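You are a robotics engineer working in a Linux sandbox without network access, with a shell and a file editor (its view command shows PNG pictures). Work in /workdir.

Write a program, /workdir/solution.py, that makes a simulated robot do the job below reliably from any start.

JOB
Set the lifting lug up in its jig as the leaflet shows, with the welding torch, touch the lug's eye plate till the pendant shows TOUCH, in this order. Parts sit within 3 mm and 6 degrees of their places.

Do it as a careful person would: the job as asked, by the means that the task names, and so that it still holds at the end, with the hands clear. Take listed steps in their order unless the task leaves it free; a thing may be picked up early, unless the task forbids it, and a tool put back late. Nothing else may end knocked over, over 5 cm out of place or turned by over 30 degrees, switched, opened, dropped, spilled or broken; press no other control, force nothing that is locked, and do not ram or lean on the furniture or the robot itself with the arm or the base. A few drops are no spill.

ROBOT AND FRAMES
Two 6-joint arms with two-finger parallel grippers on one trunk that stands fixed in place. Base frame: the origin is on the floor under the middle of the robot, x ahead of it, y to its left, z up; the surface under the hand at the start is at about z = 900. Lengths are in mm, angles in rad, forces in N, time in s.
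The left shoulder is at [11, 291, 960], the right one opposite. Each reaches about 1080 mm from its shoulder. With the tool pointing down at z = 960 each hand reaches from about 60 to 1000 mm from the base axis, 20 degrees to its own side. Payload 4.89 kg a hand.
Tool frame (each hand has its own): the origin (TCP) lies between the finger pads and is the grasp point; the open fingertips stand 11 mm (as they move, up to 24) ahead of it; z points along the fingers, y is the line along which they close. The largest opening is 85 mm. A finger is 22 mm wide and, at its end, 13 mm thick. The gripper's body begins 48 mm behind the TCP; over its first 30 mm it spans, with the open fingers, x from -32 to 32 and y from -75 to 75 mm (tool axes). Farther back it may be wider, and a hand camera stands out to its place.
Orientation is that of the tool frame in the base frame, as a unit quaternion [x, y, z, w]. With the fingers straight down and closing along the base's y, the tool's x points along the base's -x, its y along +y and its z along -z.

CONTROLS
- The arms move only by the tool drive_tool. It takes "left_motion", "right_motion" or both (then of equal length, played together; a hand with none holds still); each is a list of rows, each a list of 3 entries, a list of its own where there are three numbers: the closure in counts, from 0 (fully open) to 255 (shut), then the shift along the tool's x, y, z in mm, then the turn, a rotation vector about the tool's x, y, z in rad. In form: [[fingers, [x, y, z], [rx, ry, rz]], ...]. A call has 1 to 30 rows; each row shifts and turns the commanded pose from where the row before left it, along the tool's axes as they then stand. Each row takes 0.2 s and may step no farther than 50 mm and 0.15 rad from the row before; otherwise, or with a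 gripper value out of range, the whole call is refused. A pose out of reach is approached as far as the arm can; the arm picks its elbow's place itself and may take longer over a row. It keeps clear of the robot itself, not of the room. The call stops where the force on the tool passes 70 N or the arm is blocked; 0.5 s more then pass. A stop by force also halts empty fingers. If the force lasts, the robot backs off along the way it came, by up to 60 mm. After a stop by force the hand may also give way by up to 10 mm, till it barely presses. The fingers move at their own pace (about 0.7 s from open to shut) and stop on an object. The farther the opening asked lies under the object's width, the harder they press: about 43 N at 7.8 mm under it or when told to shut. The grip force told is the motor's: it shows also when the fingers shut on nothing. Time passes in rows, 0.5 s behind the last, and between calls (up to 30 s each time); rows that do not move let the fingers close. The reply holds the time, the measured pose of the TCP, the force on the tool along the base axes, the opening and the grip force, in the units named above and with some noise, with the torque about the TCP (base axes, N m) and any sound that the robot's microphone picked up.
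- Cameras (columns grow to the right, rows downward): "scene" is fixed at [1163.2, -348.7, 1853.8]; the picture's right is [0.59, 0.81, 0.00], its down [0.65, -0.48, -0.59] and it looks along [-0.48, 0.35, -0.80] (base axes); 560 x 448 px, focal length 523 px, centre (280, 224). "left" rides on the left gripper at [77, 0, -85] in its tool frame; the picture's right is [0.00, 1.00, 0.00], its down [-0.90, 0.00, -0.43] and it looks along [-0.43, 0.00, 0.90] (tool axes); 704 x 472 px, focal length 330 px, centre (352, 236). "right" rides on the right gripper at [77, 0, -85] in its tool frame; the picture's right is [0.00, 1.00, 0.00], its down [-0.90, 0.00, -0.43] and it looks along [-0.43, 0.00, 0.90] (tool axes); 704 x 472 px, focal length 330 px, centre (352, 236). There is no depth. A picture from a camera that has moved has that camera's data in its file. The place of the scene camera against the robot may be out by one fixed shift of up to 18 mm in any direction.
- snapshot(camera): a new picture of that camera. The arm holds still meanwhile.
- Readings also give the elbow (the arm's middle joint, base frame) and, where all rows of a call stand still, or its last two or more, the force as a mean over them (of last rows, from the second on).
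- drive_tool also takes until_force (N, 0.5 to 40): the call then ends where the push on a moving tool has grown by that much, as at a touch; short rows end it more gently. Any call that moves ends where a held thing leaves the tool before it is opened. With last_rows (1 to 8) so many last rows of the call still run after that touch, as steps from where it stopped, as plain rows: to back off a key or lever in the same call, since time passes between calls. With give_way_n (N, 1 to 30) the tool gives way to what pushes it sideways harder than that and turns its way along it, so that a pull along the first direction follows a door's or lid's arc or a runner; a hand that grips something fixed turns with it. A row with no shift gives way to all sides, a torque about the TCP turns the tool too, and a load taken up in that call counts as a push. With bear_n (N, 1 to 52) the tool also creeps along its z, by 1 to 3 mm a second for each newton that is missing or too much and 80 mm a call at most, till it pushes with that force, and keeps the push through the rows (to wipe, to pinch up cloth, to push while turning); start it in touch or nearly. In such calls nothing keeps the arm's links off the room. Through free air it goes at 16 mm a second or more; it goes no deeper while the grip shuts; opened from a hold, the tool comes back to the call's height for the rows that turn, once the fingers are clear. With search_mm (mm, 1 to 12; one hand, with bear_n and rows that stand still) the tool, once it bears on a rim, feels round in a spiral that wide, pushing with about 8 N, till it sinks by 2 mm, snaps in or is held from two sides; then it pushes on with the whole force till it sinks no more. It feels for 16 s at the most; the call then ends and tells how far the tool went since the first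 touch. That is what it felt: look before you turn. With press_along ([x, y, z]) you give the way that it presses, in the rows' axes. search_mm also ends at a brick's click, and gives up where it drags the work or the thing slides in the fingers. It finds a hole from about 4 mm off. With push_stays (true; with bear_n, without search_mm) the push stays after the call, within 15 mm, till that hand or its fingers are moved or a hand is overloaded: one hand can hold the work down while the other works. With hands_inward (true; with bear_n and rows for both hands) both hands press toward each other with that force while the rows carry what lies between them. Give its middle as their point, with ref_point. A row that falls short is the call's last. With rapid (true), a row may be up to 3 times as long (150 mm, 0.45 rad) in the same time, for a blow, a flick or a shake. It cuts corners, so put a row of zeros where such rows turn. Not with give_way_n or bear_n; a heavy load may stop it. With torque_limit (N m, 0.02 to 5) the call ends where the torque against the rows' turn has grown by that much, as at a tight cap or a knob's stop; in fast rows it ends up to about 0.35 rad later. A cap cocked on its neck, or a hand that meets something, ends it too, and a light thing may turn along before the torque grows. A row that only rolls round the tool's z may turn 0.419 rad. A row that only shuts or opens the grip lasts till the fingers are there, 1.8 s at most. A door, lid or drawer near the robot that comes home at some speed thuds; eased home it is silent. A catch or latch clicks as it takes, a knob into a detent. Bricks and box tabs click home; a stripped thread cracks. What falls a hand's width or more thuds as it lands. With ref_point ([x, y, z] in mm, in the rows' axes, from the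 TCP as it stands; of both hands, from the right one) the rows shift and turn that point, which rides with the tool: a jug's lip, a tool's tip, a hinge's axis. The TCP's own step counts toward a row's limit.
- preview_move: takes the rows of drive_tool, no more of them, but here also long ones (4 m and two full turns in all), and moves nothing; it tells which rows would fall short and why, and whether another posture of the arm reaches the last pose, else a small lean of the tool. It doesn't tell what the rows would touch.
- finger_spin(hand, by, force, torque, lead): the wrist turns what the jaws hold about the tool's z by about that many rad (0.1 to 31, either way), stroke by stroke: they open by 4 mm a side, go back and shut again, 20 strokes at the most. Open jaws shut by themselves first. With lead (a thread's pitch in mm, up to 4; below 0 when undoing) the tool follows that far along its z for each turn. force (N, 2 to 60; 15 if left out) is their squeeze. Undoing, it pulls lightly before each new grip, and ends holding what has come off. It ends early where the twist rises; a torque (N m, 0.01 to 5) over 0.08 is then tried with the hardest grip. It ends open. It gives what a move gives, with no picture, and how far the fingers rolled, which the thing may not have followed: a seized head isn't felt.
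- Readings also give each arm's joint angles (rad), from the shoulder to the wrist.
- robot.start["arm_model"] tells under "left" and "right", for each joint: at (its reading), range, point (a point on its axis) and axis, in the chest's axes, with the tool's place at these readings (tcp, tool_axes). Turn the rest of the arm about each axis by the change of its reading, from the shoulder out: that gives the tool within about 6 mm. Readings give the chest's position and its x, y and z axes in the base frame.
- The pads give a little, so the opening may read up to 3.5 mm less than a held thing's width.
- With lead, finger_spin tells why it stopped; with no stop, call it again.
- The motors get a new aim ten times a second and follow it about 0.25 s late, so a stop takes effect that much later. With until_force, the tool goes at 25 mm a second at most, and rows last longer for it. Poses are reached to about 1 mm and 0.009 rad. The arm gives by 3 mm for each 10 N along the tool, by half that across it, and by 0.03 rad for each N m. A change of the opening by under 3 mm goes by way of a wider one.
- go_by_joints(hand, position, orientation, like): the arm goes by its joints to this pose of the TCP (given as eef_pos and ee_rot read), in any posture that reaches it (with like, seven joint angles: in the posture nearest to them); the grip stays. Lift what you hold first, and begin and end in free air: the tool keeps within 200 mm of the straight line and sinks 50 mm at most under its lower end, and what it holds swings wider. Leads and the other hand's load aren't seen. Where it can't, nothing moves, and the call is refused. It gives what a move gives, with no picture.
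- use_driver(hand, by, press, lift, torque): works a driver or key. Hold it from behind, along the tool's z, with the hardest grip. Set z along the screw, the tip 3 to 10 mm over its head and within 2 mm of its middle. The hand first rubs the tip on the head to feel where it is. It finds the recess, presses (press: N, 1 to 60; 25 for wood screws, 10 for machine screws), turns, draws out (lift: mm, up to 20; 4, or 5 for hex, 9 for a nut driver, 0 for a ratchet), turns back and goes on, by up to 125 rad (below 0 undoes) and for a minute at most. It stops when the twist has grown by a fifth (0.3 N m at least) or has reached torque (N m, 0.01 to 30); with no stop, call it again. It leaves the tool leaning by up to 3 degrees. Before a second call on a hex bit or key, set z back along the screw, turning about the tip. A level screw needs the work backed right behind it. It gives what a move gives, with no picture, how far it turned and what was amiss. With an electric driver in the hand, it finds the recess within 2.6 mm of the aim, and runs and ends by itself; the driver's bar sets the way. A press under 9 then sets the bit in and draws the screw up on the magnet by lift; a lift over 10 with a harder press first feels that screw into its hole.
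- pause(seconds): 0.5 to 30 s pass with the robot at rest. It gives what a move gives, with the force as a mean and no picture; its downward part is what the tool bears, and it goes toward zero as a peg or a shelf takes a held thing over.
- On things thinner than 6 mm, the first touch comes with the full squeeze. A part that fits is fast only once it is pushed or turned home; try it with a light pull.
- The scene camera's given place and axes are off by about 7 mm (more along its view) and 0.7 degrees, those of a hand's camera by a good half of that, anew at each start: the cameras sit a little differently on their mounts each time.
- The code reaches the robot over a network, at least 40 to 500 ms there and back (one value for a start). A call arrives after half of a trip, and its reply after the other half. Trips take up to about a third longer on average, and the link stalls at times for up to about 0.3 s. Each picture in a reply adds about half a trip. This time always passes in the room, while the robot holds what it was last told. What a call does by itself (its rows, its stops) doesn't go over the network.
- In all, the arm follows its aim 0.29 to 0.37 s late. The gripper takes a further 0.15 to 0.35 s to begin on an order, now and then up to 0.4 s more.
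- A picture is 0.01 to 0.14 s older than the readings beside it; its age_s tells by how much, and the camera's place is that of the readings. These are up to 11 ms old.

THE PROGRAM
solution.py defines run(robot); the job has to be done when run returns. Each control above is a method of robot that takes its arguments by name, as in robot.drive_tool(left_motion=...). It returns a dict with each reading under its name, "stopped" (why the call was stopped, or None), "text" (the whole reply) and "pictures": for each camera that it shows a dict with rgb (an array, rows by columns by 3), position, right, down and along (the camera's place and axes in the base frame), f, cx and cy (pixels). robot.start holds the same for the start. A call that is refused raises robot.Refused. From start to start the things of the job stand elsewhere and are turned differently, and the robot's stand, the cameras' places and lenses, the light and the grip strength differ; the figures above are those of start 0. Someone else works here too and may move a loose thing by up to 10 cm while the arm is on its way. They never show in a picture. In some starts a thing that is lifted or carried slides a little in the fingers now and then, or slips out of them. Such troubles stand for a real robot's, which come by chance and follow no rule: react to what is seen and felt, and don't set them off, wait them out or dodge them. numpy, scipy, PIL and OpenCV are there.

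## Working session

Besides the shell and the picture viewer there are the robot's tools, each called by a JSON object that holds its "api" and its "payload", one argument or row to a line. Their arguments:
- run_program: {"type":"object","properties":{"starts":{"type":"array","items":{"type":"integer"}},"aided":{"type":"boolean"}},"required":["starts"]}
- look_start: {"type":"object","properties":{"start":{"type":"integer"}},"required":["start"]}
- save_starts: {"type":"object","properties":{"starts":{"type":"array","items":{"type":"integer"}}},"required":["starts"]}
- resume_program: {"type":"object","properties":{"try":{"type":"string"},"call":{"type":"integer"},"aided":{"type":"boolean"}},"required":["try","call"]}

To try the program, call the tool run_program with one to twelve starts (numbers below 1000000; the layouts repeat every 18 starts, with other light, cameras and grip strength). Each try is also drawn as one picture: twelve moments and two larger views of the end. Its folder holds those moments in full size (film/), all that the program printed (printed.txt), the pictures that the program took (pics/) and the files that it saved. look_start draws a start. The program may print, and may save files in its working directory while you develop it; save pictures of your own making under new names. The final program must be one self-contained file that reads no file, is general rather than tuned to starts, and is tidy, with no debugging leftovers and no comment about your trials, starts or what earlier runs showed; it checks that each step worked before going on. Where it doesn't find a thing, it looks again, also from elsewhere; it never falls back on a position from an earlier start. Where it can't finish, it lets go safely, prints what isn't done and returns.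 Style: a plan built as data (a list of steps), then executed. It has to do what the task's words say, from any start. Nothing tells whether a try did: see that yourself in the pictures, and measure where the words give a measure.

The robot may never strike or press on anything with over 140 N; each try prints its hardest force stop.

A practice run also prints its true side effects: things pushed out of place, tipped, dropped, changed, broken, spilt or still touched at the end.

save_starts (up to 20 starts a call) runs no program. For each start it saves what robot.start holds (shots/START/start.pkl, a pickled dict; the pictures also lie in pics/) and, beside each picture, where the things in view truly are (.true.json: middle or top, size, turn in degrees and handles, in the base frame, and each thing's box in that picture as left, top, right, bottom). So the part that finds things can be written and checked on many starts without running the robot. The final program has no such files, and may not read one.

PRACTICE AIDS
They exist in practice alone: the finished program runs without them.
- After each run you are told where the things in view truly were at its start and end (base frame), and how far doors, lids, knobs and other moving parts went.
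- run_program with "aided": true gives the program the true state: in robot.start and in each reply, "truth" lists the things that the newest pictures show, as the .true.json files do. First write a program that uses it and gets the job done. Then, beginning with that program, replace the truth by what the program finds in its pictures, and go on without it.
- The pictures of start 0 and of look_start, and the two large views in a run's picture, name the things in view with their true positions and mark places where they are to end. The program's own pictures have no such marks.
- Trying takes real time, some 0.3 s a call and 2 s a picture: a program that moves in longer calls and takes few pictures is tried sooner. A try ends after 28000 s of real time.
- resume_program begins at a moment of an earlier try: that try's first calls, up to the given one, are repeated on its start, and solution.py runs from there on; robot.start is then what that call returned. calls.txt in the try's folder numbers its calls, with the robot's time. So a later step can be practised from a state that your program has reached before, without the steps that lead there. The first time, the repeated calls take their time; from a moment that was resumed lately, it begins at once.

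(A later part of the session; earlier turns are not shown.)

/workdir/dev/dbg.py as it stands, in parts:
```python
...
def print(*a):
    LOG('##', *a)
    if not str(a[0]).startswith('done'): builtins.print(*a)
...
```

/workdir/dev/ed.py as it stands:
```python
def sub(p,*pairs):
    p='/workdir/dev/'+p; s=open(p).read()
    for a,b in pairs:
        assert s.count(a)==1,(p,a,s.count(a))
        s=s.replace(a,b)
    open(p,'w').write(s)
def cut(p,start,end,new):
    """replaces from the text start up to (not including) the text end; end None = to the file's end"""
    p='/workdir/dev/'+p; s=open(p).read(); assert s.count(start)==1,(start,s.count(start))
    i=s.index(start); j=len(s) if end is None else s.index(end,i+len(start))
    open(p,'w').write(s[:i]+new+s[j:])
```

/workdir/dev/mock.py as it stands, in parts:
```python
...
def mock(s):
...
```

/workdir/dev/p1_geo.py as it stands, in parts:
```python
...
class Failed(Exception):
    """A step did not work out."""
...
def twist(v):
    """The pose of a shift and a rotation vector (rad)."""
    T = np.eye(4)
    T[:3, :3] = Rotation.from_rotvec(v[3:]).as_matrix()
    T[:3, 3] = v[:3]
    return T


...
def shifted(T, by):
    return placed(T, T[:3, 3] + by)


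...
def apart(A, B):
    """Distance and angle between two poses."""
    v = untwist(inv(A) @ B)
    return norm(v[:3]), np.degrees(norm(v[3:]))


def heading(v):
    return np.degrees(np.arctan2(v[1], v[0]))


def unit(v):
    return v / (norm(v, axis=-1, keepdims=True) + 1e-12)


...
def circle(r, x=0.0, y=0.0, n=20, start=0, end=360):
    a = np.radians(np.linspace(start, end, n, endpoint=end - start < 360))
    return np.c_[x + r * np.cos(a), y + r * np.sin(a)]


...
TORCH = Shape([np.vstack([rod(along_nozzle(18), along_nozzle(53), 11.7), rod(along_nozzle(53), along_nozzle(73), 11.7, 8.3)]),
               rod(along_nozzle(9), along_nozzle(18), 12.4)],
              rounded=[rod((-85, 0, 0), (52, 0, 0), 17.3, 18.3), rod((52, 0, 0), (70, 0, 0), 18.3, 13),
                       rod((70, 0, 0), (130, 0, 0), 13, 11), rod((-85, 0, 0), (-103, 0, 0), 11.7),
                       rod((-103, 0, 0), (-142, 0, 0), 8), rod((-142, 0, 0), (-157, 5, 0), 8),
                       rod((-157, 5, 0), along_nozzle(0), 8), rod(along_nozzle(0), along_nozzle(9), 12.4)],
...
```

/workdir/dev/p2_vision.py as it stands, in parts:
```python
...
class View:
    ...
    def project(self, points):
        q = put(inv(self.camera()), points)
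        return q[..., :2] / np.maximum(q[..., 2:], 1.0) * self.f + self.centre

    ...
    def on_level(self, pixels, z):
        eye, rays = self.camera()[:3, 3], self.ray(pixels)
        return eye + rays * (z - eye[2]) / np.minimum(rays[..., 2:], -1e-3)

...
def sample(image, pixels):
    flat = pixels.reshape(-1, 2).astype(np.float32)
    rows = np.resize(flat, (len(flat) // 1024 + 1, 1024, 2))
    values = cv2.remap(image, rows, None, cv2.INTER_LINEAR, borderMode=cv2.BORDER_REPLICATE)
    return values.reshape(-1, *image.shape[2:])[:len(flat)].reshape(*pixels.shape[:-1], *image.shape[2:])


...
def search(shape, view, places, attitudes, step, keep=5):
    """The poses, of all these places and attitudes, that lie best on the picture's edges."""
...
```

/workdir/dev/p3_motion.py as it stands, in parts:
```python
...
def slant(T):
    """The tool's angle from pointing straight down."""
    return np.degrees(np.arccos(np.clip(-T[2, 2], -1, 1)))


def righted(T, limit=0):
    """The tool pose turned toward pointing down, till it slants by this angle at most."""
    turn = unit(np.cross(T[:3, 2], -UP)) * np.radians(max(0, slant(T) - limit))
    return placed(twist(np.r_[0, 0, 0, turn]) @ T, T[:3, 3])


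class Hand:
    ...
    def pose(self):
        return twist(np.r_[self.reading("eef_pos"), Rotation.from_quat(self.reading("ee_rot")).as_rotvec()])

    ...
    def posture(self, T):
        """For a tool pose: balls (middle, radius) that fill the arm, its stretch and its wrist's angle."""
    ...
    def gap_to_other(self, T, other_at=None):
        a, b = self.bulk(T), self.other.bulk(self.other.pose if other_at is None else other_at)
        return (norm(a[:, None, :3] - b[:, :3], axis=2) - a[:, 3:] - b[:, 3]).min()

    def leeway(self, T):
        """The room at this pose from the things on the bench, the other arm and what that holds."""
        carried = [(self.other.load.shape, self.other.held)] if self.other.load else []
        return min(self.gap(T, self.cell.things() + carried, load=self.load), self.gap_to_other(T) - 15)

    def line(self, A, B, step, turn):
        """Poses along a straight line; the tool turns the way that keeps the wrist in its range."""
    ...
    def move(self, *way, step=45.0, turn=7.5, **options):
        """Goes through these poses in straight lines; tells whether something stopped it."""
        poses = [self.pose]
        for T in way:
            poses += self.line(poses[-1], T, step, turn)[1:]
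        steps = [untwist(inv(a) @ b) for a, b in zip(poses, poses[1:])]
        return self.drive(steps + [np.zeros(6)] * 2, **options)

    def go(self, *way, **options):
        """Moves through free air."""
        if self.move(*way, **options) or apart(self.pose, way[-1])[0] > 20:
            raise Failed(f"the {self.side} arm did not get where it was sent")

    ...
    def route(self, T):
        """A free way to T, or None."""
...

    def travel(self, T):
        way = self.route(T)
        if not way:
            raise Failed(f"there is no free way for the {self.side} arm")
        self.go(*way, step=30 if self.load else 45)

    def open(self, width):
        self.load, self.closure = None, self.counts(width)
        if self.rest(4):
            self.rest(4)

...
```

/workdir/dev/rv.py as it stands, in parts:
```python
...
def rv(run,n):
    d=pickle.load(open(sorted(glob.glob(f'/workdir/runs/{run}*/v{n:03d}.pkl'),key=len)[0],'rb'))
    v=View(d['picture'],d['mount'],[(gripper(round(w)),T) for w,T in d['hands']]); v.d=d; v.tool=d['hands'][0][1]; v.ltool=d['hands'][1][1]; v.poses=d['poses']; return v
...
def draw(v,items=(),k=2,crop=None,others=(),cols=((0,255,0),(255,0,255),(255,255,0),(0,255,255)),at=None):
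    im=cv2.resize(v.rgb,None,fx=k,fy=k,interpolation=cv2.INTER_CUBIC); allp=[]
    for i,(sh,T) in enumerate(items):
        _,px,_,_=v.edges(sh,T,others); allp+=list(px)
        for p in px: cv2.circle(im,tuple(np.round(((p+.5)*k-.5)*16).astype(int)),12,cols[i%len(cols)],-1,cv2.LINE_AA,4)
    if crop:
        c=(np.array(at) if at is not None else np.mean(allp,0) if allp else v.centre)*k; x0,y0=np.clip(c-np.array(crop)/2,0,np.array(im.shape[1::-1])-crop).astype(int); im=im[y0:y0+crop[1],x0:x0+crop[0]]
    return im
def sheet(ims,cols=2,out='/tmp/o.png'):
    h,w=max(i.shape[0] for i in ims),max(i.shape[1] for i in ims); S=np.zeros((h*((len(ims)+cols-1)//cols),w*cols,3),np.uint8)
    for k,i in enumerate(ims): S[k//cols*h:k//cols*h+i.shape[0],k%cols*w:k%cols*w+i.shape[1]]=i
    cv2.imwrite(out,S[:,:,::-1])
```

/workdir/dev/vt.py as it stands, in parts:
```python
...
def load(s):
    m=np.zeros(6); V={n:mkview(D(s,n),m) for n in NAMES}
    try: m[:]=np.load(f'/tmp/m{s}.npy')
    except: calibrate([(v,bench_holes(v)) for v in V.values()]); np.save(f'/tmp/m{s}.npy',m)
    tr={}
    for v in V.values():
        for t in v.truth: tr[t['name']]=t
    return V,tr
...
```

```bash
cd /workdir; cat > /tmp/a.py <<'E'
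exec(open('/workdir/dev/mock.py').read())
import re
from scipy.optimize import least_squares
rows=[]
for s in range(212,224):
    log=open(f'/workdir/runs/032_start{s}/log.txt').read()
    if '## touch' not in log: continue
    call=int(re.search(r'## touch call (\d+)',log)[1]); home=pickle.load(open(f'/workdir/runs/032_start{s}/state{call:03d}.pkl','rb'))['torch_home']
    for m in re.finditer(r'best TORCH v\[[\d, ]*?(\d+)\] \S+ d\[(.*?)\].*\n  measure_torch: left.*F\[(.*?)\] M\[(.*?)\]',log):
        d=pickle.load(open(f'/workdir/runs/032_start{s}/v{int(m[1]):03d}.pkl','rb')); dv=np.array(m[2].split(),float)
        T=d['hands'][1][1]@d['load'][1][1]@twist(np.r_[dv[:3],np.radians(dv[3:])]); M=np.array(m[4].split(),float)/10
        Th=inv(home)@T; y,p,r=Rotation.from_matrix(Th[:3,:3]).as_euler('ZYX',True); yw=heading(T[:3,0])
        rows.append([s,*Th[:3,3],y,p,r,M[2],M@pose(yaw=yw)[:3,1],M@pose(yaw=yw)[:3,0],d['hands'][1][0]])
R=np.array(rows); R=R[(R[:,0]!=213)|(np.arange(len(R))<9)]
np.set_printoptions(precision=2)
print(R[::3])
f=lambda q:q[2]*(np.degrees(np.arctan2(q[1]-R[:,2],q[0]-R[:,1]))-R[:,4])-R[:,7]
r=least_squares(f,[200,-50,0.05]); print(r.x,np.std(r.fun),np.std(R[:,7]))
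A=np.c_[np.ones(len(R)),R[:,1:7]]
for k in (7,8):
    c=np.linalg.lstsq(A,R[:,k],rcond=None)[0]; print(c*100,np.std(A@c-R[:,k]))
E
OMP_NUM_THREADS=1 python3 /tmp/a.py
```

```text
[[ 212.   -147.3   213.57  129.03  -39.52   17.9   -21.61    0.2    -0.46    0.11   34.4 ]
 [ 212.   -147.32  215.12  130.32  -44.66   20.35  -24.36    0.12   -0.57    0.1    34.4 ]
 [ 213.   -112.86  115.99  106.59  -41.53    1.64  -18.41    0.69    0.31    0.55   36.4 ]
 [ 214.   -148.79  218.5   127.19  -38.7    13.11  -19.      0.07   -0.22    0.11   34.5 ]
 [ 214.   -171.06  125.76  119.2   -50.7     2.68  -33.73    1.06    0.63    0.65   36.6 ]
 [ 215.   -152.06  213.79  126.44  -38.41   11.98  -19.56    0.1    -0.11    0.18   34.  ]
 [ 215.   -150.57  213.75  130.85  -42.41   17.23  -20.34    0.29   -0.46    0.13   33.9 ]
 [ 216.    -90.72  174.61  131.47  -37.      0.88  -27.39    0.39    0.36    0.47   34.4 ]
 [ 217.   -147.8   211.82  133.21  -40.85   18.92  -14.84    0.32   -0.66    0.04   33.9 ]
 [ 217.   -150.07  213.49  133.89  -42.78   19.41  -16.88    0.3    -0.65    0.02   34.4 ]
 [ 219.    -90.82  172.72  129.17  -37.67    1.54  -28.38    0.32    0.48    0.55   34.3 ]
 [ 220.    -89.04  178.65  137.11  -39.03    5.88  -24.23    0.52    0.15    0.37   34.  ]
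 [ 221.   -151.26  216.21  123.51  -36.36   12.14  -21.41   -0.05   -0.14    0.17   34.5 ]
 [ 221.    -75.63  177.74  123.12  -36.6     2.05  -26.63    0.25    0.31    0.47   34.3 ]
 [ 222.   -133.11  112.38  119.74  -45.75    6.84  -24.32    0.79    0.37    0.64   34.5 ]
 [ 222.   -148.98  212.37  131.05  -44.25   18.82  -21.45    0.06   -0.55    0.1    33.9 ]
 [ 223.    -87.    146.04  107.11  -44.01    0.52  -19.72    0.54    0.48    0.52   34.6 ]]
[ -1.2  153.53   0.01] 0.17179014495096398 0.309142362027594
[-101.03   -0.05   -0.39    0.77   -3.68   -1.93    1.12] 0.11469644142652899
[33.23 -0.28 -0.27  0.1   0.64 -4.71 -1.75] 0.05769372497044712
```

```bash
cd /workdir; cat > /tmp/e.py <<'E'
exec(open('/workdir/dev/ed.py').read())
sub('p3_motion.py',
('''    def travel(self, T):
        way = self.route(T)
        if not way:
            raise Failed(f"there is no free way for the {self.side} arm")
        self.go(*way, step=30 if self.load else 45)
''','''    def sidestep(self):
        """Moves a little way toward where there is more room."""
        A, least = self.pose, self.leeway(self.pose) - 2
        room = lambda T: self.leeway(T) + min(self.gap_to_other(T), 120) / 4 - slant(T) / 4
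        shifts = [50 * unit(d) for d in itertools.product((-1, 0, 1), repeat=3) if any(d) and d[2] >= 0]
        spots = [shifted(P, by) for P in (A, righted(A, slant(A) - 12)) for by in shifts]
        for T in sorted(spots, key=room, reverse=True):
            if all(self.posture(P)[1] < 808 and self.leeway(P) > least for P in self.line(A, T, 12, 4)):
                self.move(T, step=15, until_force=10)
                return

    def travel(self, T):
        for _ in range(3):
            if way := self.route(T):
                self.go(*way, step=30 if self.load else 45)
                return
            self.sidestep()
        raise Failed(f"there is no free way for the {self.side} arm")
'''))
E
python3 /tmp/e.py; grep -n "^##\|NONE\|examine\|STAGED\|shut\|choose_" runs/032_start218/log.txt | sed -n '/outer gusset/,$p' | cut -c1-170 | head -50
```

```text
98:## outer gusset call 118 t342.2 cpu80
103:  choose_grasp: outer gusset [ 9.5  0.  32.   0.  -0.   0. ] cost 0.00
107:  shut: w4.9 F[0.2 0.1 0.4]
109:## trouble (stand a gusset on the other side): the thing slipped out of the fingers
110:## outer gusset call 134 t387.6 cpu87
126:  examine: False  (78s)
134:  examine: False  (92s)
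142:  examine: False  (67s)
154:  examine: False  (93s)
161:  examine: True [787.9 100.4 938.6] y62.3 t87.7 (49s)
162:  choose_grasp: NONE
163:  choose_pinch: outer gusset slot True NONE
164:  choose_pinch: outer gusset slot False NONE (10s)
165:## trouble (stand a gusset on the other side): the outer gusset lies so that it cannot be taken
166:## outer gusset call 180 t643.7 cpu271
173:  examine: True [782.1 125.4 927. ] y-90.3 t7.3 (49s)
174:  choose_grasp: NONE
175:  choose_pinch: outer gusset slot True NONE (18s)
176:  choose_pinch: outer gusset slot False NONE (19s)
177:## trouble (stand a gusset on the other side): the outer gusset lies so that it cannot be taken
178:## outer gusset call 184 t676.3 cpu308
185:  examine: True [782.7 153.9 945.9] y124.5 t87.3 (55s)
186:  choose_grasp: NONE
187:  choose_pinch: outer gusset slot True NONE
188:  choose_pinch: outer gusset slot False NONE (10s)
189:## trouble (stand a gusset on the other side): the outer gusset lies so that it cannot be taken
190:## outer gusset call 188 t714.2 cpu332
197:  examine: True [782.7 109.3 945.9] y-70.2 t88.9 (50s)
198:  choose_grasp: NONE
199:  choose_pinch: outer gusset slot True NONE
200:  choose_pinch: outer gusset slot False NONE (9s)
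201:## trouble (stand a gusset on the other side): the outer gusset lies so that it cannot be taken
202:## outer gusset call 192 t746.3 cpu353
209:  examine: False  (45s)
219:  examine: False  (77s)
225:  examine: False  (38s)
233:  examine: False  (46s)
239:  examine: False  (30s)
246:  examine: False  (37s)
255:  examine: False  (43s)
262:  examine: False  (37s)
269:  examine: False  (38s)
275:  examine: False  (24s)
281:  examine: False  (16s)
289:  examine: False  (25s)
303:  examine: False  (65s)
311:  examine: False  (53s)
323:  examine: False  (78s)
334:  examine: False  (52s)
341:  examine: False  (31s)
```

```bash
cd /workdir; sed -n 98,126p runs/032_start218/log.txt | cut -c1-200; cat dev/p2_vision.py | sed -n '/^def rummage/,$p'; grep -n "^def \|^class \|^[A-Z_, ]* = " dev/p2_vision.py | cut -c1-150
```

```text
## outer gusset call 118 t342.2 cpu80
 look 25 right call 120
 look 26 right call 122
  fit BOARD v[25, 26] 0.81 d[-0.1 -0.  -0.1  0.  -0.  -0. ] -> [ 584.4 -250.   899.1] y-90.1 t0.0
  best GUSSET v[25, 26] 0.71 d[ 0.4 60.   0.  -0.5 -0.1  0. ] -> [ 633.  -152.   917.1] y-0.1 t0.5
  choose_grasp: outer gusset [ 9.5  0.  32.   0.  -0.   0. ] cost 0.00
 look 27 right call 124
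  fit GUSSET v[27] 0.73 d[-0.2 -0.2 -0.  -0.   0.  -0.1] -> [ 632.7 -152.2  917.1] y-0.1 t0.5
 c128 t369.8 r [ 642.  -151.7  952.3] y-179.7 t0.4 F[0.6 1.1 0.3] w20.0 {'until_force': 5}  
  shut: w4.9 F[0.2 0.1 0.4]
 c133 t385.3 r [ 547.8    7.2 1050.6] y-6.5 t0.5 F[-0.9 -0.1 -0.7] w0.3 {} stopped in row 28 (right hand): the held thing left the tool; the commanded pose is now the measured one 
## trouble (stand a gusset on the other side): the thing slipped out of the fingers
## outer gusset call 134 t387.6 cpu87
 look 28 right call 136
 look 29 right call 138
  fit BOARD v[28, 29] 0.80 d[-0.2 -0.   0.1  0.  -0.   0. ] -> [ 584.4 -249.8  899.2] y-90.0 t0.0
  best GUSSET v[28, 29] 0.29 d[   4.6   60.1    0.     0.1   -1.2 -180. ] -> [ 637.  -151.7  917.3] y-180.0 t0.8
 look 30 right call 140
 look 31 right call 142
 look 32 right call 145
  rummage: v[30, 31, 32] 0.49[570.  13. 942.] 0.47[450.  51. 916.] 0.40[ 627. -117.  915.] 0.37[584. 100. 916.] (64s)
 look 33 right call 147
 look 34 right call 149
 look 35 right call 151
  refine: v[33, 34, 35] 0.32 d[ 11.5   1.5  -2.4   3.7 -16.5 -13.8] mid [570.5  13.2 933.4] (2s)
  rummage: v[33, 34, 35] 0.36[569.  24. 922.] 0.35[569.  24. 925.] 0.30[568.  29. 934.] 0.28[572.  15. 921.] (21s)
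  refine: v[33, 34, 35] 0.01 d[  3.3  -3.3  -5.  -10.7  20.2   2.3] mid [571.1  19.1 914.8] (1s)
  refine: v[33, 34, 35] -0.09 d[-5.1  0.4 -9.4  2.6 -4.2  7.6] mid [570.   19.5 915. ] (1s)
  examine: False  (78s)
def rummage(shape, attitudes, views, things, middle, radius, step, keep):
    """The best poses, with their scores, of a thing that rests somehow near this point of the bench."""
    n, rises, found, tried = int(radius / step), np.arange(-14, 19, step), [], []
    middle = middle + 14 * UP
    grid = step * np.dstack([*np.mgrid[-n:n + 1, -n:n + 1][::-1], np.zeros((2 * n + 1, 2 * n + 1))])
    for view in views:
        view.overlook(things)
    # A raised place looks like the place behind it on the level that is searched.
    eyes = [view.camera()[:3, 3] - middle for view in views]
    behind = [np.float32(np.vstack([eye + (grid - eye) * eye[2] / (eye[2] - rise) for rise in rises])[..., :2]) / step + n
              for eye in eyes]
    for attitude in attitudes:
        flat = [view.match(shape, attitude, middle + grid.reshape(-1, 3), 0.4 * step * view.scale(middle), 48)
                for view in views]
        scores = sum(cv2.remap(f.reshape(grid.shape[:2]), b, None, cv2.INTER_LINEAR) for f, b in zip(flat, behind))
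        scores = scores.reshape(-1, *grid.shape[:2])
        peaks = np.argwhere(scores == maximum_filter(scores, (3, 9, 9)))
        found += [(scores[k, i, j], shifted(attitude, middle + grid[i, j] + rises[k] * UP))
                  for k, i, j in peaks[np.argsort(-scores[tuple(peaks.T)])[:12]]]
    for _, T in sorted(found, key=lambda f: -f[0]):
        close = [P for P in tried if norm(put(T, shape.middle) - put(P, shape.middle)) < shape.radius]
        if (len(tried) < keep and len(close) < max(2, 250 / radius) and all(np.hypot(*apart(T, P)) > 20 for P in close)
                and unlikeliness(shape, T, things) < shape.radius / 7):
            tried.append(T)
    return sorted((refine(shape, T, views, things) for T in tried), key=lambda f: -f[1])


def refine(shape, T, views, things):
    """The pose of a loose thing from a rough guess, and its score."""
    guesses = hunt(shape, T, views, pose(*put(T, shape.middle)), (2.5, 2.5, 3, 9, 9, 6), things, 2000)
    T, score = best_fit(shape, guesses[:2], views, (4, 4, 4, 8, 8, 8), things, NEAR)
    seen, whole = (sum(view.edges(shape, T, things, w)[3].sum() for view in views) for w in (False, True))
    return T, score * min(1, 2 * seen / whole) - 0.04 * unlikeliness(shape, T, things)


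def bench_holes(view):
    """The pixels of the middles of the round holes in the bench."""
    grey = view.soft.mean(2)
    corner = view.on_level(view.centre, BENCH) - [330, 330, 0]
    ground = corner + 1.5 * np.dstack([*np.mgrid[:440, :440], np.zeros((440, 440))])
    flat = np.log(sample(grey, view.project(ground)))
    spokes, t = prism(circle(1.0, n=24), 2, 0.0), np.linspace(-3, 3, 25)
    solve = np.linalg.pinv(np.c_[spokes[:, :2], np.ones(24)])
    r, holes = 1.5 * np.hypot(*np.mgrid[-9:10, -9:10]), []
    for radius in (4.1, 8.5):
        disc, ring = (np.float32(m / m.sum()) for m in (r < radius - 0.5, abs(r - radius - 3.5) < 1.5))
        rim = cv2.filter2D(flat, -1, ring)
        spread = np.sqrt(abs(cv2.filter2D(flat * flat, -1, ring) - rim * rim))
        dark = rim - cv2.filter2D(flat, -1, disc) - 3 * spread
        middles = ground[(dark == cv2.dilate(dark, np.ones((11, 11)))) & (dark > 0.12)]
        if not len(middles):
            continue
        for _ in range(3):
            pixels = view.project(middles[:, None, None] + spokes[:, None] * (radius + t)[:, None])
            rise = np.gradient(sample(grey, pixels), axis=2)
            w = (rise - 0.6 * rise.max(2, keepdims=True)).clip(0) + 1e-9
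            edge = (w * t).sum(2) / w.sum(2)
            change = edge @ solve.T
            middles[:, :2] += change[:, :2]
        ragged = (edge - change[:, :2] @ spokes[:, :2].T).std(1)
        good = (ragged < 0.3) & (abs(change[:, 2]) < 1.2) & view.inside(pixels).all((1, 2))
        holes += list(view.project(middles[good]))
    return np.reshape(holes, (-1, 2))


def calibrate(sightings, grid=None):
    """Corrects a camera's mount so that the holes in its pictures fall on one square grid.
    Gives the grid's pose, which is also fitted unless it is given."""
    sightings = [(view, holes) for view, holes in sightings if len(holes) > 3]
    if not sightings:
        raise Failed("the holes of the bench were not seen")
    mount, known = sightings[0][0].mount, grid is not None
    if not known:
        view, holes = max(sightings, key=lambda s: len(s[1]))
        points = view.on_level(holes, BENCH)
        phase = lambda yaw: np.exp(2j * np.pi * put(pose(yaw=-yaw), points)[:, :2] / HOLE_PITCH).mean(0)
        yaw = max(np.arange(-45, 45, 0.5), key=lambda a: abs(phase(a)).sum())
        grid = pose(yaw=yaw) @ pose(*np.angle(phase(yaw)) * HOLE_PITCH / 2 / np.pi, BENCH)
        grid = grid @ pose(*np.round(put(inv(grid), points.mean(0)) / HOLE_PITCH) * HOLE_PITCH)
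    prior = np.array([8, 8, 8, 0.02, 0.02, 0.02] + ([1e-3] * 3 + [1e-6] if known else [30, 30, 1, 0.1]))
    x = np.r_[mount, 0, 0, 0, 0]
    moved = lambda v: grid @ twist(np.r_[v[6:9], 0, 0, v[9]])

    def misses(v):
        mount[:] = v[:6]
        return np.concatenate([(view.project(put(moved(v), n)) - holes).ravel()
                               for (view, holes), n in zip(sightings, nodes)] + [0.2 * v / prior])

    for scale in (3.0, 1.0, 0.4):
        nodes = [np.round(put(inv(moved(x)), view.on_level(holes, BENCH)) / HOLE_PITCH) * HOLE_PITCH
                 for view, holes in sightings]
        x = least_squares(misses, x, loss="cauchy", f_scale=scale, x_scale=prior).x
    if np.median(abs(misses(x))) > 0.8:
        raise Failed("the camera could not be calibrated on the bench")
    return moved(x)


def turns(step, span=360, **lean):
    return [pose(yaw=yaw, **lean) for yaw in np.arange(0, span, step)]


def lying(shape, step, *ways):
    """The attitudes of a shape that rests on the origin at each of these pitches and rolls, turned all round."""
    attitudes = [A for pitch, roll in ways for A in turns(step, pitch=pitch, roll=roll)]
    return [shifted(A, -np.r_[put(A, shape.middle)[:2], put(A, shape.skin)[:, 2].min()]) for A in attitudes]


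Colour = namedtuple("Colour", "hue vivid bright")
YELLOW, WOOD, GREEN = Colour((42, 66), 0.45, 60), Colour((22, 55), 0.1, 110), Colour((60, 100), 0.5, 50)
COPPER, BLUISH, PALE = Colour((15, 40), 0.4, 60), Colour((200, 235), 0.18, 70), Colour((0, 360), 0.0, 130)

# How to find a thing: a point of it with its colour and height over the bench, the attitudes and the
# spacing of the places that are tried, how far these may be off, and the score that is asked.
Kind = namedtuple("Kind", "shape point colour height attitudes step slack good")
FLAT = (6, 6, 0.3, 0.05, 0.05, 6)
TIPPED = turns(8, 180) + turns(8, roll=27) + turns(8, pitch=18)
KINDS = {
    "jig": Kind(JIG, (0, 46, 92), YELLOW, 92, turns(5), 5, FLAT, 0.62),
    "board": Kind(BOARD, (0, 45, 8), WOOD, 8, turns(4), 6, FLAT, 0.5),
    "pendant": Kind(PENDANT, (-4, 6, 67), GREEN, 67, turns(5), 5, FLAT, 0.55),
    "torch": Kind(TORCH, (-208, 54, 0), COPPER, 17, turns(3), 4, (6, 6, 1, 3, 1, 6), 0.55),
    "leaflet": Kind(LEAFLET, (170, 40, 3), PALE, 3, turns(5), 12, (12, 12, 0.3, 0.05, 0.05, 4), 0.45),
    "steel angle": Kind(ANGLE, (0, -40, 9), BLUISH, 9, turns(5), 8, FLAT, 0.55),
    "pad": Kind(PAD, (22, 0, 4), BLUISH, 20, TIPPED, 4, (6, 6, 8, 15, 15, 6), 0.6),
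}


def find(kind, views, level, others=(), near=None):
    """The best poses of a thing in these pictures, with their scores. It is searched for in the first."""
    view = views[0]
    mask = cv2.dilate(view.coloured(kind.colour), np.ones((7, 7)))
    places = view.on_level(np.argwhere(mask)[:, ::-1], level + kind.height)
    middle, radius = near or (view.camera()[:3, 3], 550)
    places = places[norm((places - middle)[:, :2], axis=1) < radius]
    if not len(places):
        return []
    places[:, :2] = np.round(places[:, :2] / kind.step) * kind.step
    attitudes = [A @ pose(*np.negative(kind.point)) for A in kind.attitudes]
    guesses = search(kind.shape, view, np.unique(places.round(3), axis=0), attitudes, kind.step)
    reaches = (kind.step + 2, 5, *NEAR)
    return sorted((fit(kind.shape, T, views, kind.slack, others, reaches) for T in guesses), key=lambda f: -f[1])
6:NEAR = (4, 3, 2, 2, 1.5)
7:MIDDLING = (6, *NEAR)
8:FAR = (10, 8, *MIDDLING)
11:class View:
122:def sample(image, pixels):
129:def nearest_edges(view, pixels, normals, reach):
143:def fit(shape, T, views, slack, others=(), reaches=MIDDLING):
165:        T = T @ twist(step)
170:def best_fit(shape, guesses, views, slack, others=(), reaches=MIDDLING):
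174:def search(shape, view, places, attitudes, step, keep=5):
189:def hunt(shape, T, views, about, spread, others=(), tries=8000):
206:def unlikeliness(shape, T, things):
211:def rested(shape, T, things, flat):
215:        T = pose(*middle) @ twist(np.r_[0, 0, 0, np.cross(up, UP)]) @ pose(*-middle) @ T
220:def rummage(shape, attitudes, views, things, middle, radius, step, keep):
247:def refine(shape, T, views, things):
255:def bench_holes(view):
285:def calibrate(sightings, grid=None):
317:def turns(step, span=360, **lean):
321:def lying(shape, step, *ways):
328:YELLOW, WOOD, GREEN = Colour((42, 66), 0.45, 60), Colour((22, 55), 0.1, 110), Colour((60, 100), 0.5, 50)
329:COPPER, BLUISH, PALE = Colour((15, 40), 0.4, 60), Colour((200, 235), 0.18, 70), Colour((0, 360), 0.0, 130)
334:FLAT = (6, 6, 0.3, 0.05, 0.05, 6)
335:TIPPED = turns(8, 180) + turns(8, roll=27) + turns(8, pitch=18)
336:KINDS = {
347:def find(kind, views, level, others=(), near=None):
```

```bash
cd /workdir; cat > /tmp/a.py <<'E'
exec(open('/workdir/dev/rv.py').read())
ims=[]
for n in (30,31,32):
    v=rv('032_start218',n); p=v.project(np.array([547,-90,902.])); im=v.rgb.copy(); cv2.circle(im,tuple(int(x) for x in p),30,(0,255,0),1); ims.append(im)
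v=rv('032_start218',30); ims.append(draw(v,[],4,(704,472),at=v.project(np.array([547,-90,902.]))))
sheet(ims,2)
E
OMP_NUM_THREADS=1 python3 /tmp/a.py; sed -n 1,218p dev/p2_vision.py
```

```text
# ---------------------------------------------------------------- seeing

# How far an edge is looked for in the rounds of a fit (pixels), by how well the thing's place is known.
NEAR = (4, 3, 2, 2, 1.5)
MIDDLING = (6, *NEAR)
FAR = (10, 8, *MIDDLING)


class View:
    """A picture with its camera; mount is the camera's correction, shared by its pictures."""

    def __init__(self, picture, mount, hiders):
        self.rgb = np.ascontiguousarray(picture["rgb"], np.uint8)
        self.f = picture["f"]
        self.centre = np.array([picture["cx"], picture["cy"]]) - 0.5
        self.size = np.array(self.rgb.shape[1::-1])
        self.given = np.eye(4)
        axes = np.array([picture[k] for k in ("right", "down", "along")], float).T
        self.given[:3] = np.c_[Rotation.from_matrix(axes).as_matrix(), picture["position"]]
        self.mount, self.hiders = mount, hiders
        self.soft = cv2.GaussianBlur(self.rgb.astype(np.float32) + 30, (0, 0), 0.7)
        self.heed, self.grains = np.ones(self.rgb.shape[:2], np.float32), {}

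    def camera(self):
        return self.given @ twist(self.mount)

    def project(self, points):
        q = put(inv(self.camera()), points)
        return q[..., :2] / np.maximum(q[..., 2:], 1.0) * self.f + self.centre

    def ray(self, pixels):
        flat = (np.asarray(pixels, float) - self.centre) / self.f
        return np.insert(flat, 2, 1.0, axis=-1) @ self.camera()[:3, :3].T

    def on_level(self, pixels, z):
        eye, rays = self.camera()[:3, 3], self.ray(pixels)
        return eye + rays * (z - eye[2]) / np.minimum(rays[..., 2:], -1e-3)

    def inside(self, pixels, margin=3):
        return ((pixels > margin) & (pixels < self.size - 1 - margin)).all(-1)

    def sees(self, points, others=()):
        eye, seen = self.camera()[:3, 3], self.inside(self.project(points))
        for shape, T in [*self.hiders, *others]:
            if seen.any():
                seen[seen] = ~shape.hides(put(inv(T), points[seen]), put(inv(T), eye))
        return seen

    def edges(self, shape, T, others=(), whole=False):
        """The shape's visible edge points, their pixels, normals and lengths in the picture.
        With whole, only what the shape itself hides is left out."""
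        eye = put(inv(T), self.camera()[:3, 3])
        front1, front2 = ((n * (eye - shape.points)).sum(1) > 0 for n in (shape.n1, shape.n2))
        shown = ((front1 != front2) | (shape.sharp & front1)) & (shape.length > 0)
        shown[shown] = ~shape.hides(shape.points[shown], eye)
        if not whole:
            shown[shown] = self.sees(put(T, shape.points[shown]), others)
        points = shape.points[shown]
        pixels = self.project(put(T, points))
        along = self.project(put(T, points + shape.along[shown])) - pixels
        return points, pixels, unit(along[:, ::-1] * [-1, 1]), norm(along, axis=1) * shape.length[shown]

    def overlook(self, things):
        """Takes the weight off the hands, and most of it off the bench's holes and the edges of these things."""
        coarse = np.dstack(np.meshgrid(*(np.arange(4, n, 8) for n in self.size)))
        free = self.sees(self.on_level(coarse.reshape(-1, 2), BENCH)).reshape(coarse.shape[:2])
        self.heed = cv2.resize(cv2.erode(np.float32(free), None), self.size)
        for hole in bench_holes(self):
            cv2.circle(self.heed, np.int32(hole + 0.5), int(11 * self.scale(self.on_level(hole, BENCH))), 0.3, -1)
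        for shape, T in things:
            _, pixels, normals, length = self.edges(shape, T, things)
            for pixel, half in zip(pixels, normals[:, ::-1] * [-0.5, 0.5] * length[:, None]):
                cv2.line(self.heed, np.int32(pixel - half + 0.5), np.int32(pixel + half + 0.5), 0.3, 4)
        self.grains = {}

    def grain(self, blur):
        """The direction of the picture's edges, as a field of doubled angles."""
        blur = round(blur * 4 + 0.4) / 4
        if blur not in self.grains:
            gx, gy = (cv2.Sobel(self.soft, -1, *d, scale=1 / 8) / self.soft for d in ((1, 0), (0, 1)))
            xx, yy, xy = (gx * gx).mean(2), (gy * gy).mean(2), (gx * gy).mean(2)
            field = np.dstack([xx - yy, 2 * xy]) * (self.heed / (xx + yy + 0.025 ** 2))[..., None]
            field = self.grains[blur] = cv2.GaussianBlur(field, (0, 0), blur)
            field[[0, -1]] = field[:, [0, -1]] = 0
        return self.grains[blur]

    def scale(self, point):
        """Pixels to a mm at this point."""
        return self.f / norm(point - self.camera()[:3, 3])

    def match(self, shape, attitude, places, blur, count=90):
        """How well the shape, at this attitude and each of these places, lies on the picture's edges."""
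        camera, middle = self.camera(), places.mean(0)
        points, weights = self.pattern(shape, shifted(attitude, middle), count=count, whole=True)
        x, y, z = (np.float32(put(inv(camera), places).T)[..., None]
                   + np.float32(put(attitude, points) @ camera[:3, :3]).T[:, None])
        u, v = (q / z.clip(1) * np.float32(self.f) + np.float32(c) for q, c in zip((x, y), self.centre))
        return cv2.remap(self.grain(blur), u, v, cv2.INTER_LINEAR).reshape(len(places), -1) @ np.float32(weights)

    def pattern(self, shape, T, others=(), count=90, whole=False):
        """Evenly spread points of the shape's visible edges, and weights to match them with the grain."""
        points, _, normals, length = self.edges(shape, T, others, whole)
        if len(points) < 12:
            return shape.points[:1], np.zeros(2)
        pick = np.searchsorted(length.cumsum(), (np.arange(count) + 0.5) / count * length.sum())
        nx, ny = normals[pick].T
        return points[pick], np.c_[nx * nx - ny * ny, 2 * nx * ny].ravel() * np.sqrt(length.sum())

    def coloured(self, colour):
        """The pixels of this colour, measured against the picture's usual colour."""
        rgb = self.soft - 29
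        lit = rgb[abs(rgb.mean(2) - 140) < 80]
        cast = np.median(lit / lit.mean(1, keepdims=True), axis=0)
        hue, saturation, value = cv2.split(cv2.cvtColor(rgb / cast, cv2.COLOR_RGB2HSV))
        low, high = colour.hue
        mask = ((hue - low) % 360 <= high - low) & (saturation >= colour.vivid) & (value > colour.bright)
        return cv2.morphologyEx(np.uint8(mask), cv2.MORPH_OPEN, np.ones((5, 5)))


def sample(image, pixels):
    flat = pixels.reshape(-1, 2).astype(np.float32)
    rows = np.resize(flat, (len(flat) // 1024 + 1, 1024, 2))
    values = cv2.remap(image, rows, None, cv2.INTER_LINEAR, borderMode=cv2.BORDER_REPLICATE)
    return values.reshape(-1, *image.shape[2:])[:len(flat)].reshape(*pixels.shape[:-1], *image.shape[2:])


def nearest_edges(view, pixels, normals, reach):
    """How far along each normal the likeliest edge lies (pixels), and how clear it is (0 to 1)."""
    t = np.arange(-reach - 1, reach + 1.1, 0.5)
    line = pixels[:, None] + t[:, None] * normals[:, None]
    aside = normals[:, None, ::-1] * [-0.7, 0.7]
    profile = (sample(view.soft, line + aside) + sample(view.soft, line - aside)) / 2
    slope = norm(profile[:, 2:] - profile[:, :-2], axis=2) / norm(profile.mean(1), axis=1)[:, None]
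    before, here, after, t = slope[:, :-2], slope[:, 1:-1], slope[:, 2:], t[2:-2]
    clear = here ** 2 / (here ** 2 + 0.025 ** 2) * ((here >= before) & (here > after))
    best = np.arange(len(pixels)), (clear * here ** 0.3 * np.exp(-0.5 * (t / reach) ** 2)).argmax(1)
    fine = (after - before)[best] / np.maximum((2 * here - before - after)[best], 1e-6) / 4
    return t[best[1]] + fine.clip(-0.3, 0.3), clear[best]


def fit(shape, T, views, slack, others=(), reaches=MIDDLING):
    """Moves the shape onto the pictures' edges; slack is how far it may be off along and about
    its axes. Gives the pose and the share of its edges that were found."""
    start, score = T, 0.0
    slack = np.r_[slack[:3], np.radians(slack[3:])] + 1e-5
    nudges = np.diag([0.1] * 3 + [1e-3] * 3)
    for reach in reaches:
        rows = []
        for view in views:
            points, pixels, normals, length = view.edges(shape, T, others)
            if len(points):
                moved = [((view.project(put(T @ twist(n), points)) - pixels) * normals).sum(1) / n.sum()
                         for n in nudges]
                rows.append(np.column_stack([*moved, *nearest_edges(view, pixels, normals, reach), length]))
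        if not rows:
            return T, 0.0
        rows = np.vstack(rows)
        J, (off, clear, length) = rows[:, :6], rows[:, 6:].T
        step, gone = np.zeros(6), untwist(inv(start) @ T)
        for scale in np.linspace(reach, reach / 3, 5):
            w = clear * length / 8 / (1 + ((off - J @ step) / scale) ** 2) ** 2
            step = np.linalg.solve((J.T * w) @ J + np.diag(slack ** -2), J.T @ (w * off) - gone / slack ** 2)
        T = T @ twist(step)
        score = (clear * np.exp(-0.5 * (off - J @ step) ** 2)) @ length / (length.sum() + 20)
    return T, score


def best_fit(shape, guesses, views, slack, others=(), reaches=MIDDLING):
    return max((fit(shape, T, views, slack, others, reaches) for T in guesses), key=lambda f: f[1], default=(None, 0))


def search(shape, view, places, attitudes, step, keep=5):
    """The poses, of all these places and attitudes, that lie best on the picture's edges."""
    blur, found = 0.4 * step * view.scale(places.mean(0)), []
    cells = np.unique((places[:, :2] - places[:, :2].min(0)) // 180, axis=0, return_inverse=True)[1].ravel()
    for cell, attitude in itertools.product(range(cells.max() + 1), attitudes):
        group = places[cells == cell]
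        scores = view.match(shape, attitude, group, blur)
        found.append((scores.max(), shifted(attitude, group[scores.argmax()])))
    best = []
    for _, T in sorted(found, key=lambda f: -f[0]):
        if len(best) < keep and all(np.hypot(*apart(T, other)) > 15 for other in best):
            best.append(T)
    return best


def hunt(shape, T, views, about, spread, others=(), tries=8000):
    """The poses that lie best on the pictures' edges, of ever more narrowly sampled shifts and turns of T.
    These are along and about the axes of the pose about."""
    rng, best = np.random.default_rng(0), np.zeros((1, 6))
    spread = np.r_[spread[:3], np.radians(spread[3:])]
    patterns = [view.pattern(shape, T, others) for view in views]
    for narrow, blur in ((1, 2.0), (0.4, 1.2), (0.2, 0.8), (0.1, 0.5)):
        moves = np.resize(best, (tries, 6)) + rng.normal(size=(tries, 6)) * spread * narrow
        turned, scores = Rotation.from_rotvec(-moves[:, 3:]).as_matrix(), 0
        for view, (points, weights) in zip(views, patterns):
            scale = view.scale(np.median(put(T, points), axis=0))
            pixels = view.project(put(about, put(inv(about) @ T, points) @ turned + moves[:, None, :3]))
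            scores += sample(view.grain(blur * scale), pixels).reshape(tries, -1) @ weights * np.sqrt(scale)
        best = moves[np.argsort(-scores)[:int(80 * narrow)]]
    return [about @ twist(v) @ inv(about) @ T for v in best[::3]]


def unlikeliness(shape, T, things):
    """How far a pose is from resting on these things, by sinking in or by hovering."""
    return max(0, abs(clearance([(shape, T)], things, 10)) - 2)


def rested(shape, T, things, flat):
    """A measured pose, made to lie flat if it nearly does, and set on what is under it."""
    middle, up = put(T, shape.middle), max((T[:3, :3] @ A[2, :3] for A in flat), key=lambda up: up[2])
    if up[2] > np.cos(np.radians(6)):
        T = pose(*middle) @ twist(np.r_[0, 0, 0, np.cross(up, UP)]) @ pose(*-middle) @ T
    rise = min(np.arange(-2, 2.1, 0.25), key=lambda z: abs(clearance([(shape, shifted(T, z * UP))], things)) + abs(z) / 3)
    return shifted(T, rise * UP)
```

View /tmp/o.png

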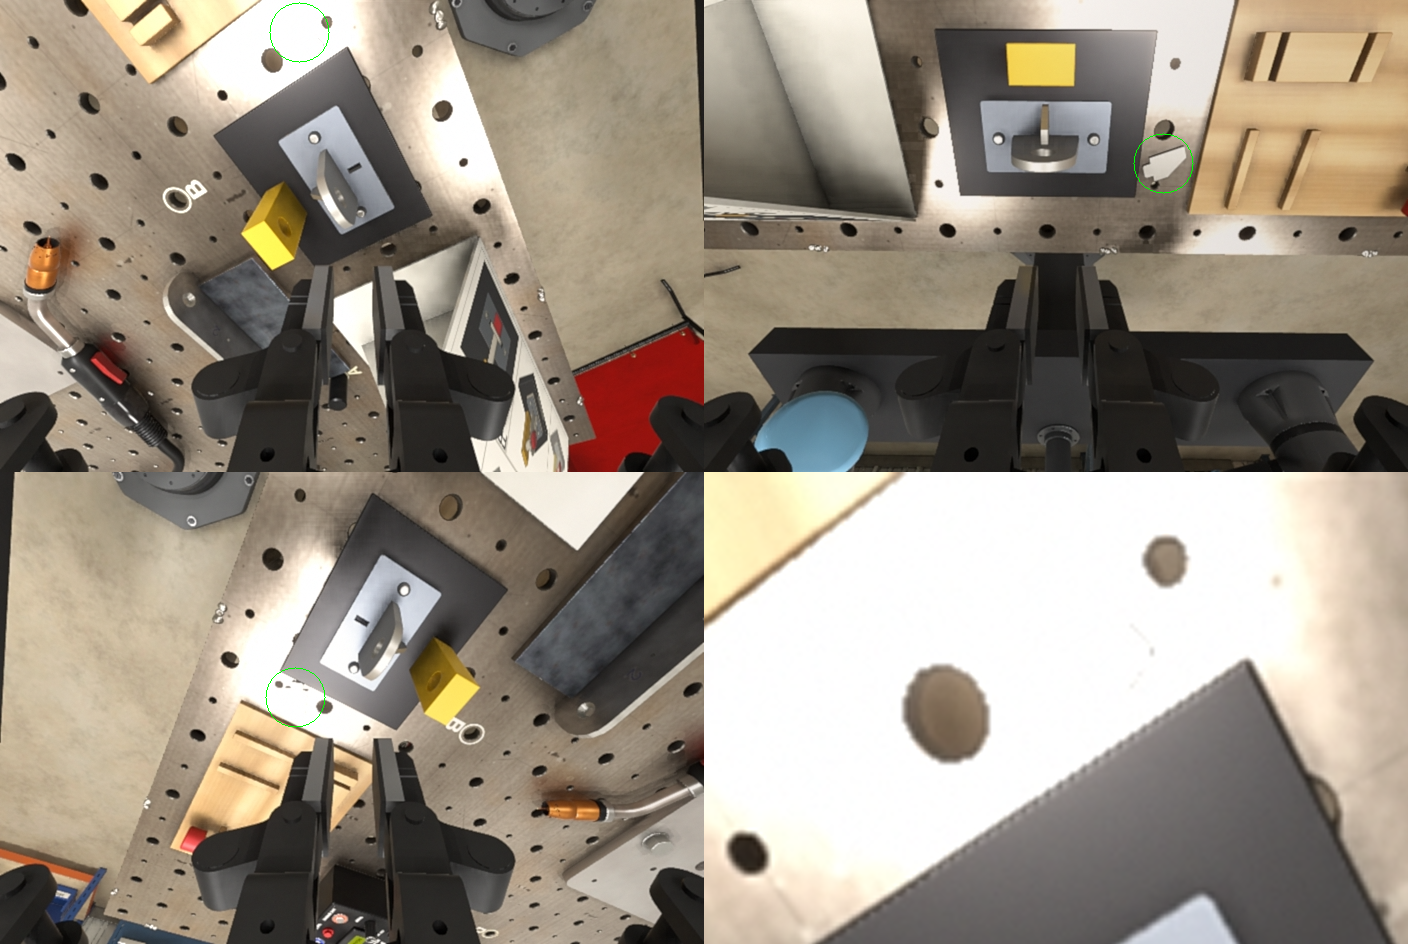

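```bash
cd /workdir; cat > /tmp/a.py <<'E'
exec(open('/workdir/dev/rv.py').read())
def difference(old,new,level):
    pixels=np.dstack(np.meshgrid(*(np.arange(n) for n in new.size)))
    was=np.log(sample(old.soft,old.project(new.on_level(pixels,level))))
    now=np.log(new.soft); now=now-np.median(now-was,axis=(0,1))
    k=np.ones((3,3)); off=lambda a,b: np.maximum(a-cv2.dilate(b,k),cv2.erode(b,k)-a).max(2)
    return np.maximum(off(now,was),off(was,now))
ims=[]
for run,a,b in (('032_start218',25,28),('032_start218',26,29),('032_start213',62,71),('032_start216',8,12)):
    A,B=rv(run,a),rv(run,b); print(apart(A.tool,B.tool))
    d=difference(A,B,910); ims+=[B.rgb[::1,::1],np.dstack([np.uint8(np.clip(d*800,0,255))]*3)]
sheet([cv2.resize(i,None,fx=.75,fy=.75,interpolation=cv2.INTER_AREA) for i in ims[:6]],2)
E
OMP_NUM_THREADS=1 python3 /tmp/a.py
```

```text
(np.float64(3.7762415176998023), np.float64(60.18388300755965))
(np.float64(4.846648326421158), np.float64(59.983262624863265))
(np.float64(3.2403703492039937), np.float64(0.267711950319068))
(np.float64(88.10618593492718), np.float64(90.00149162324662))
```

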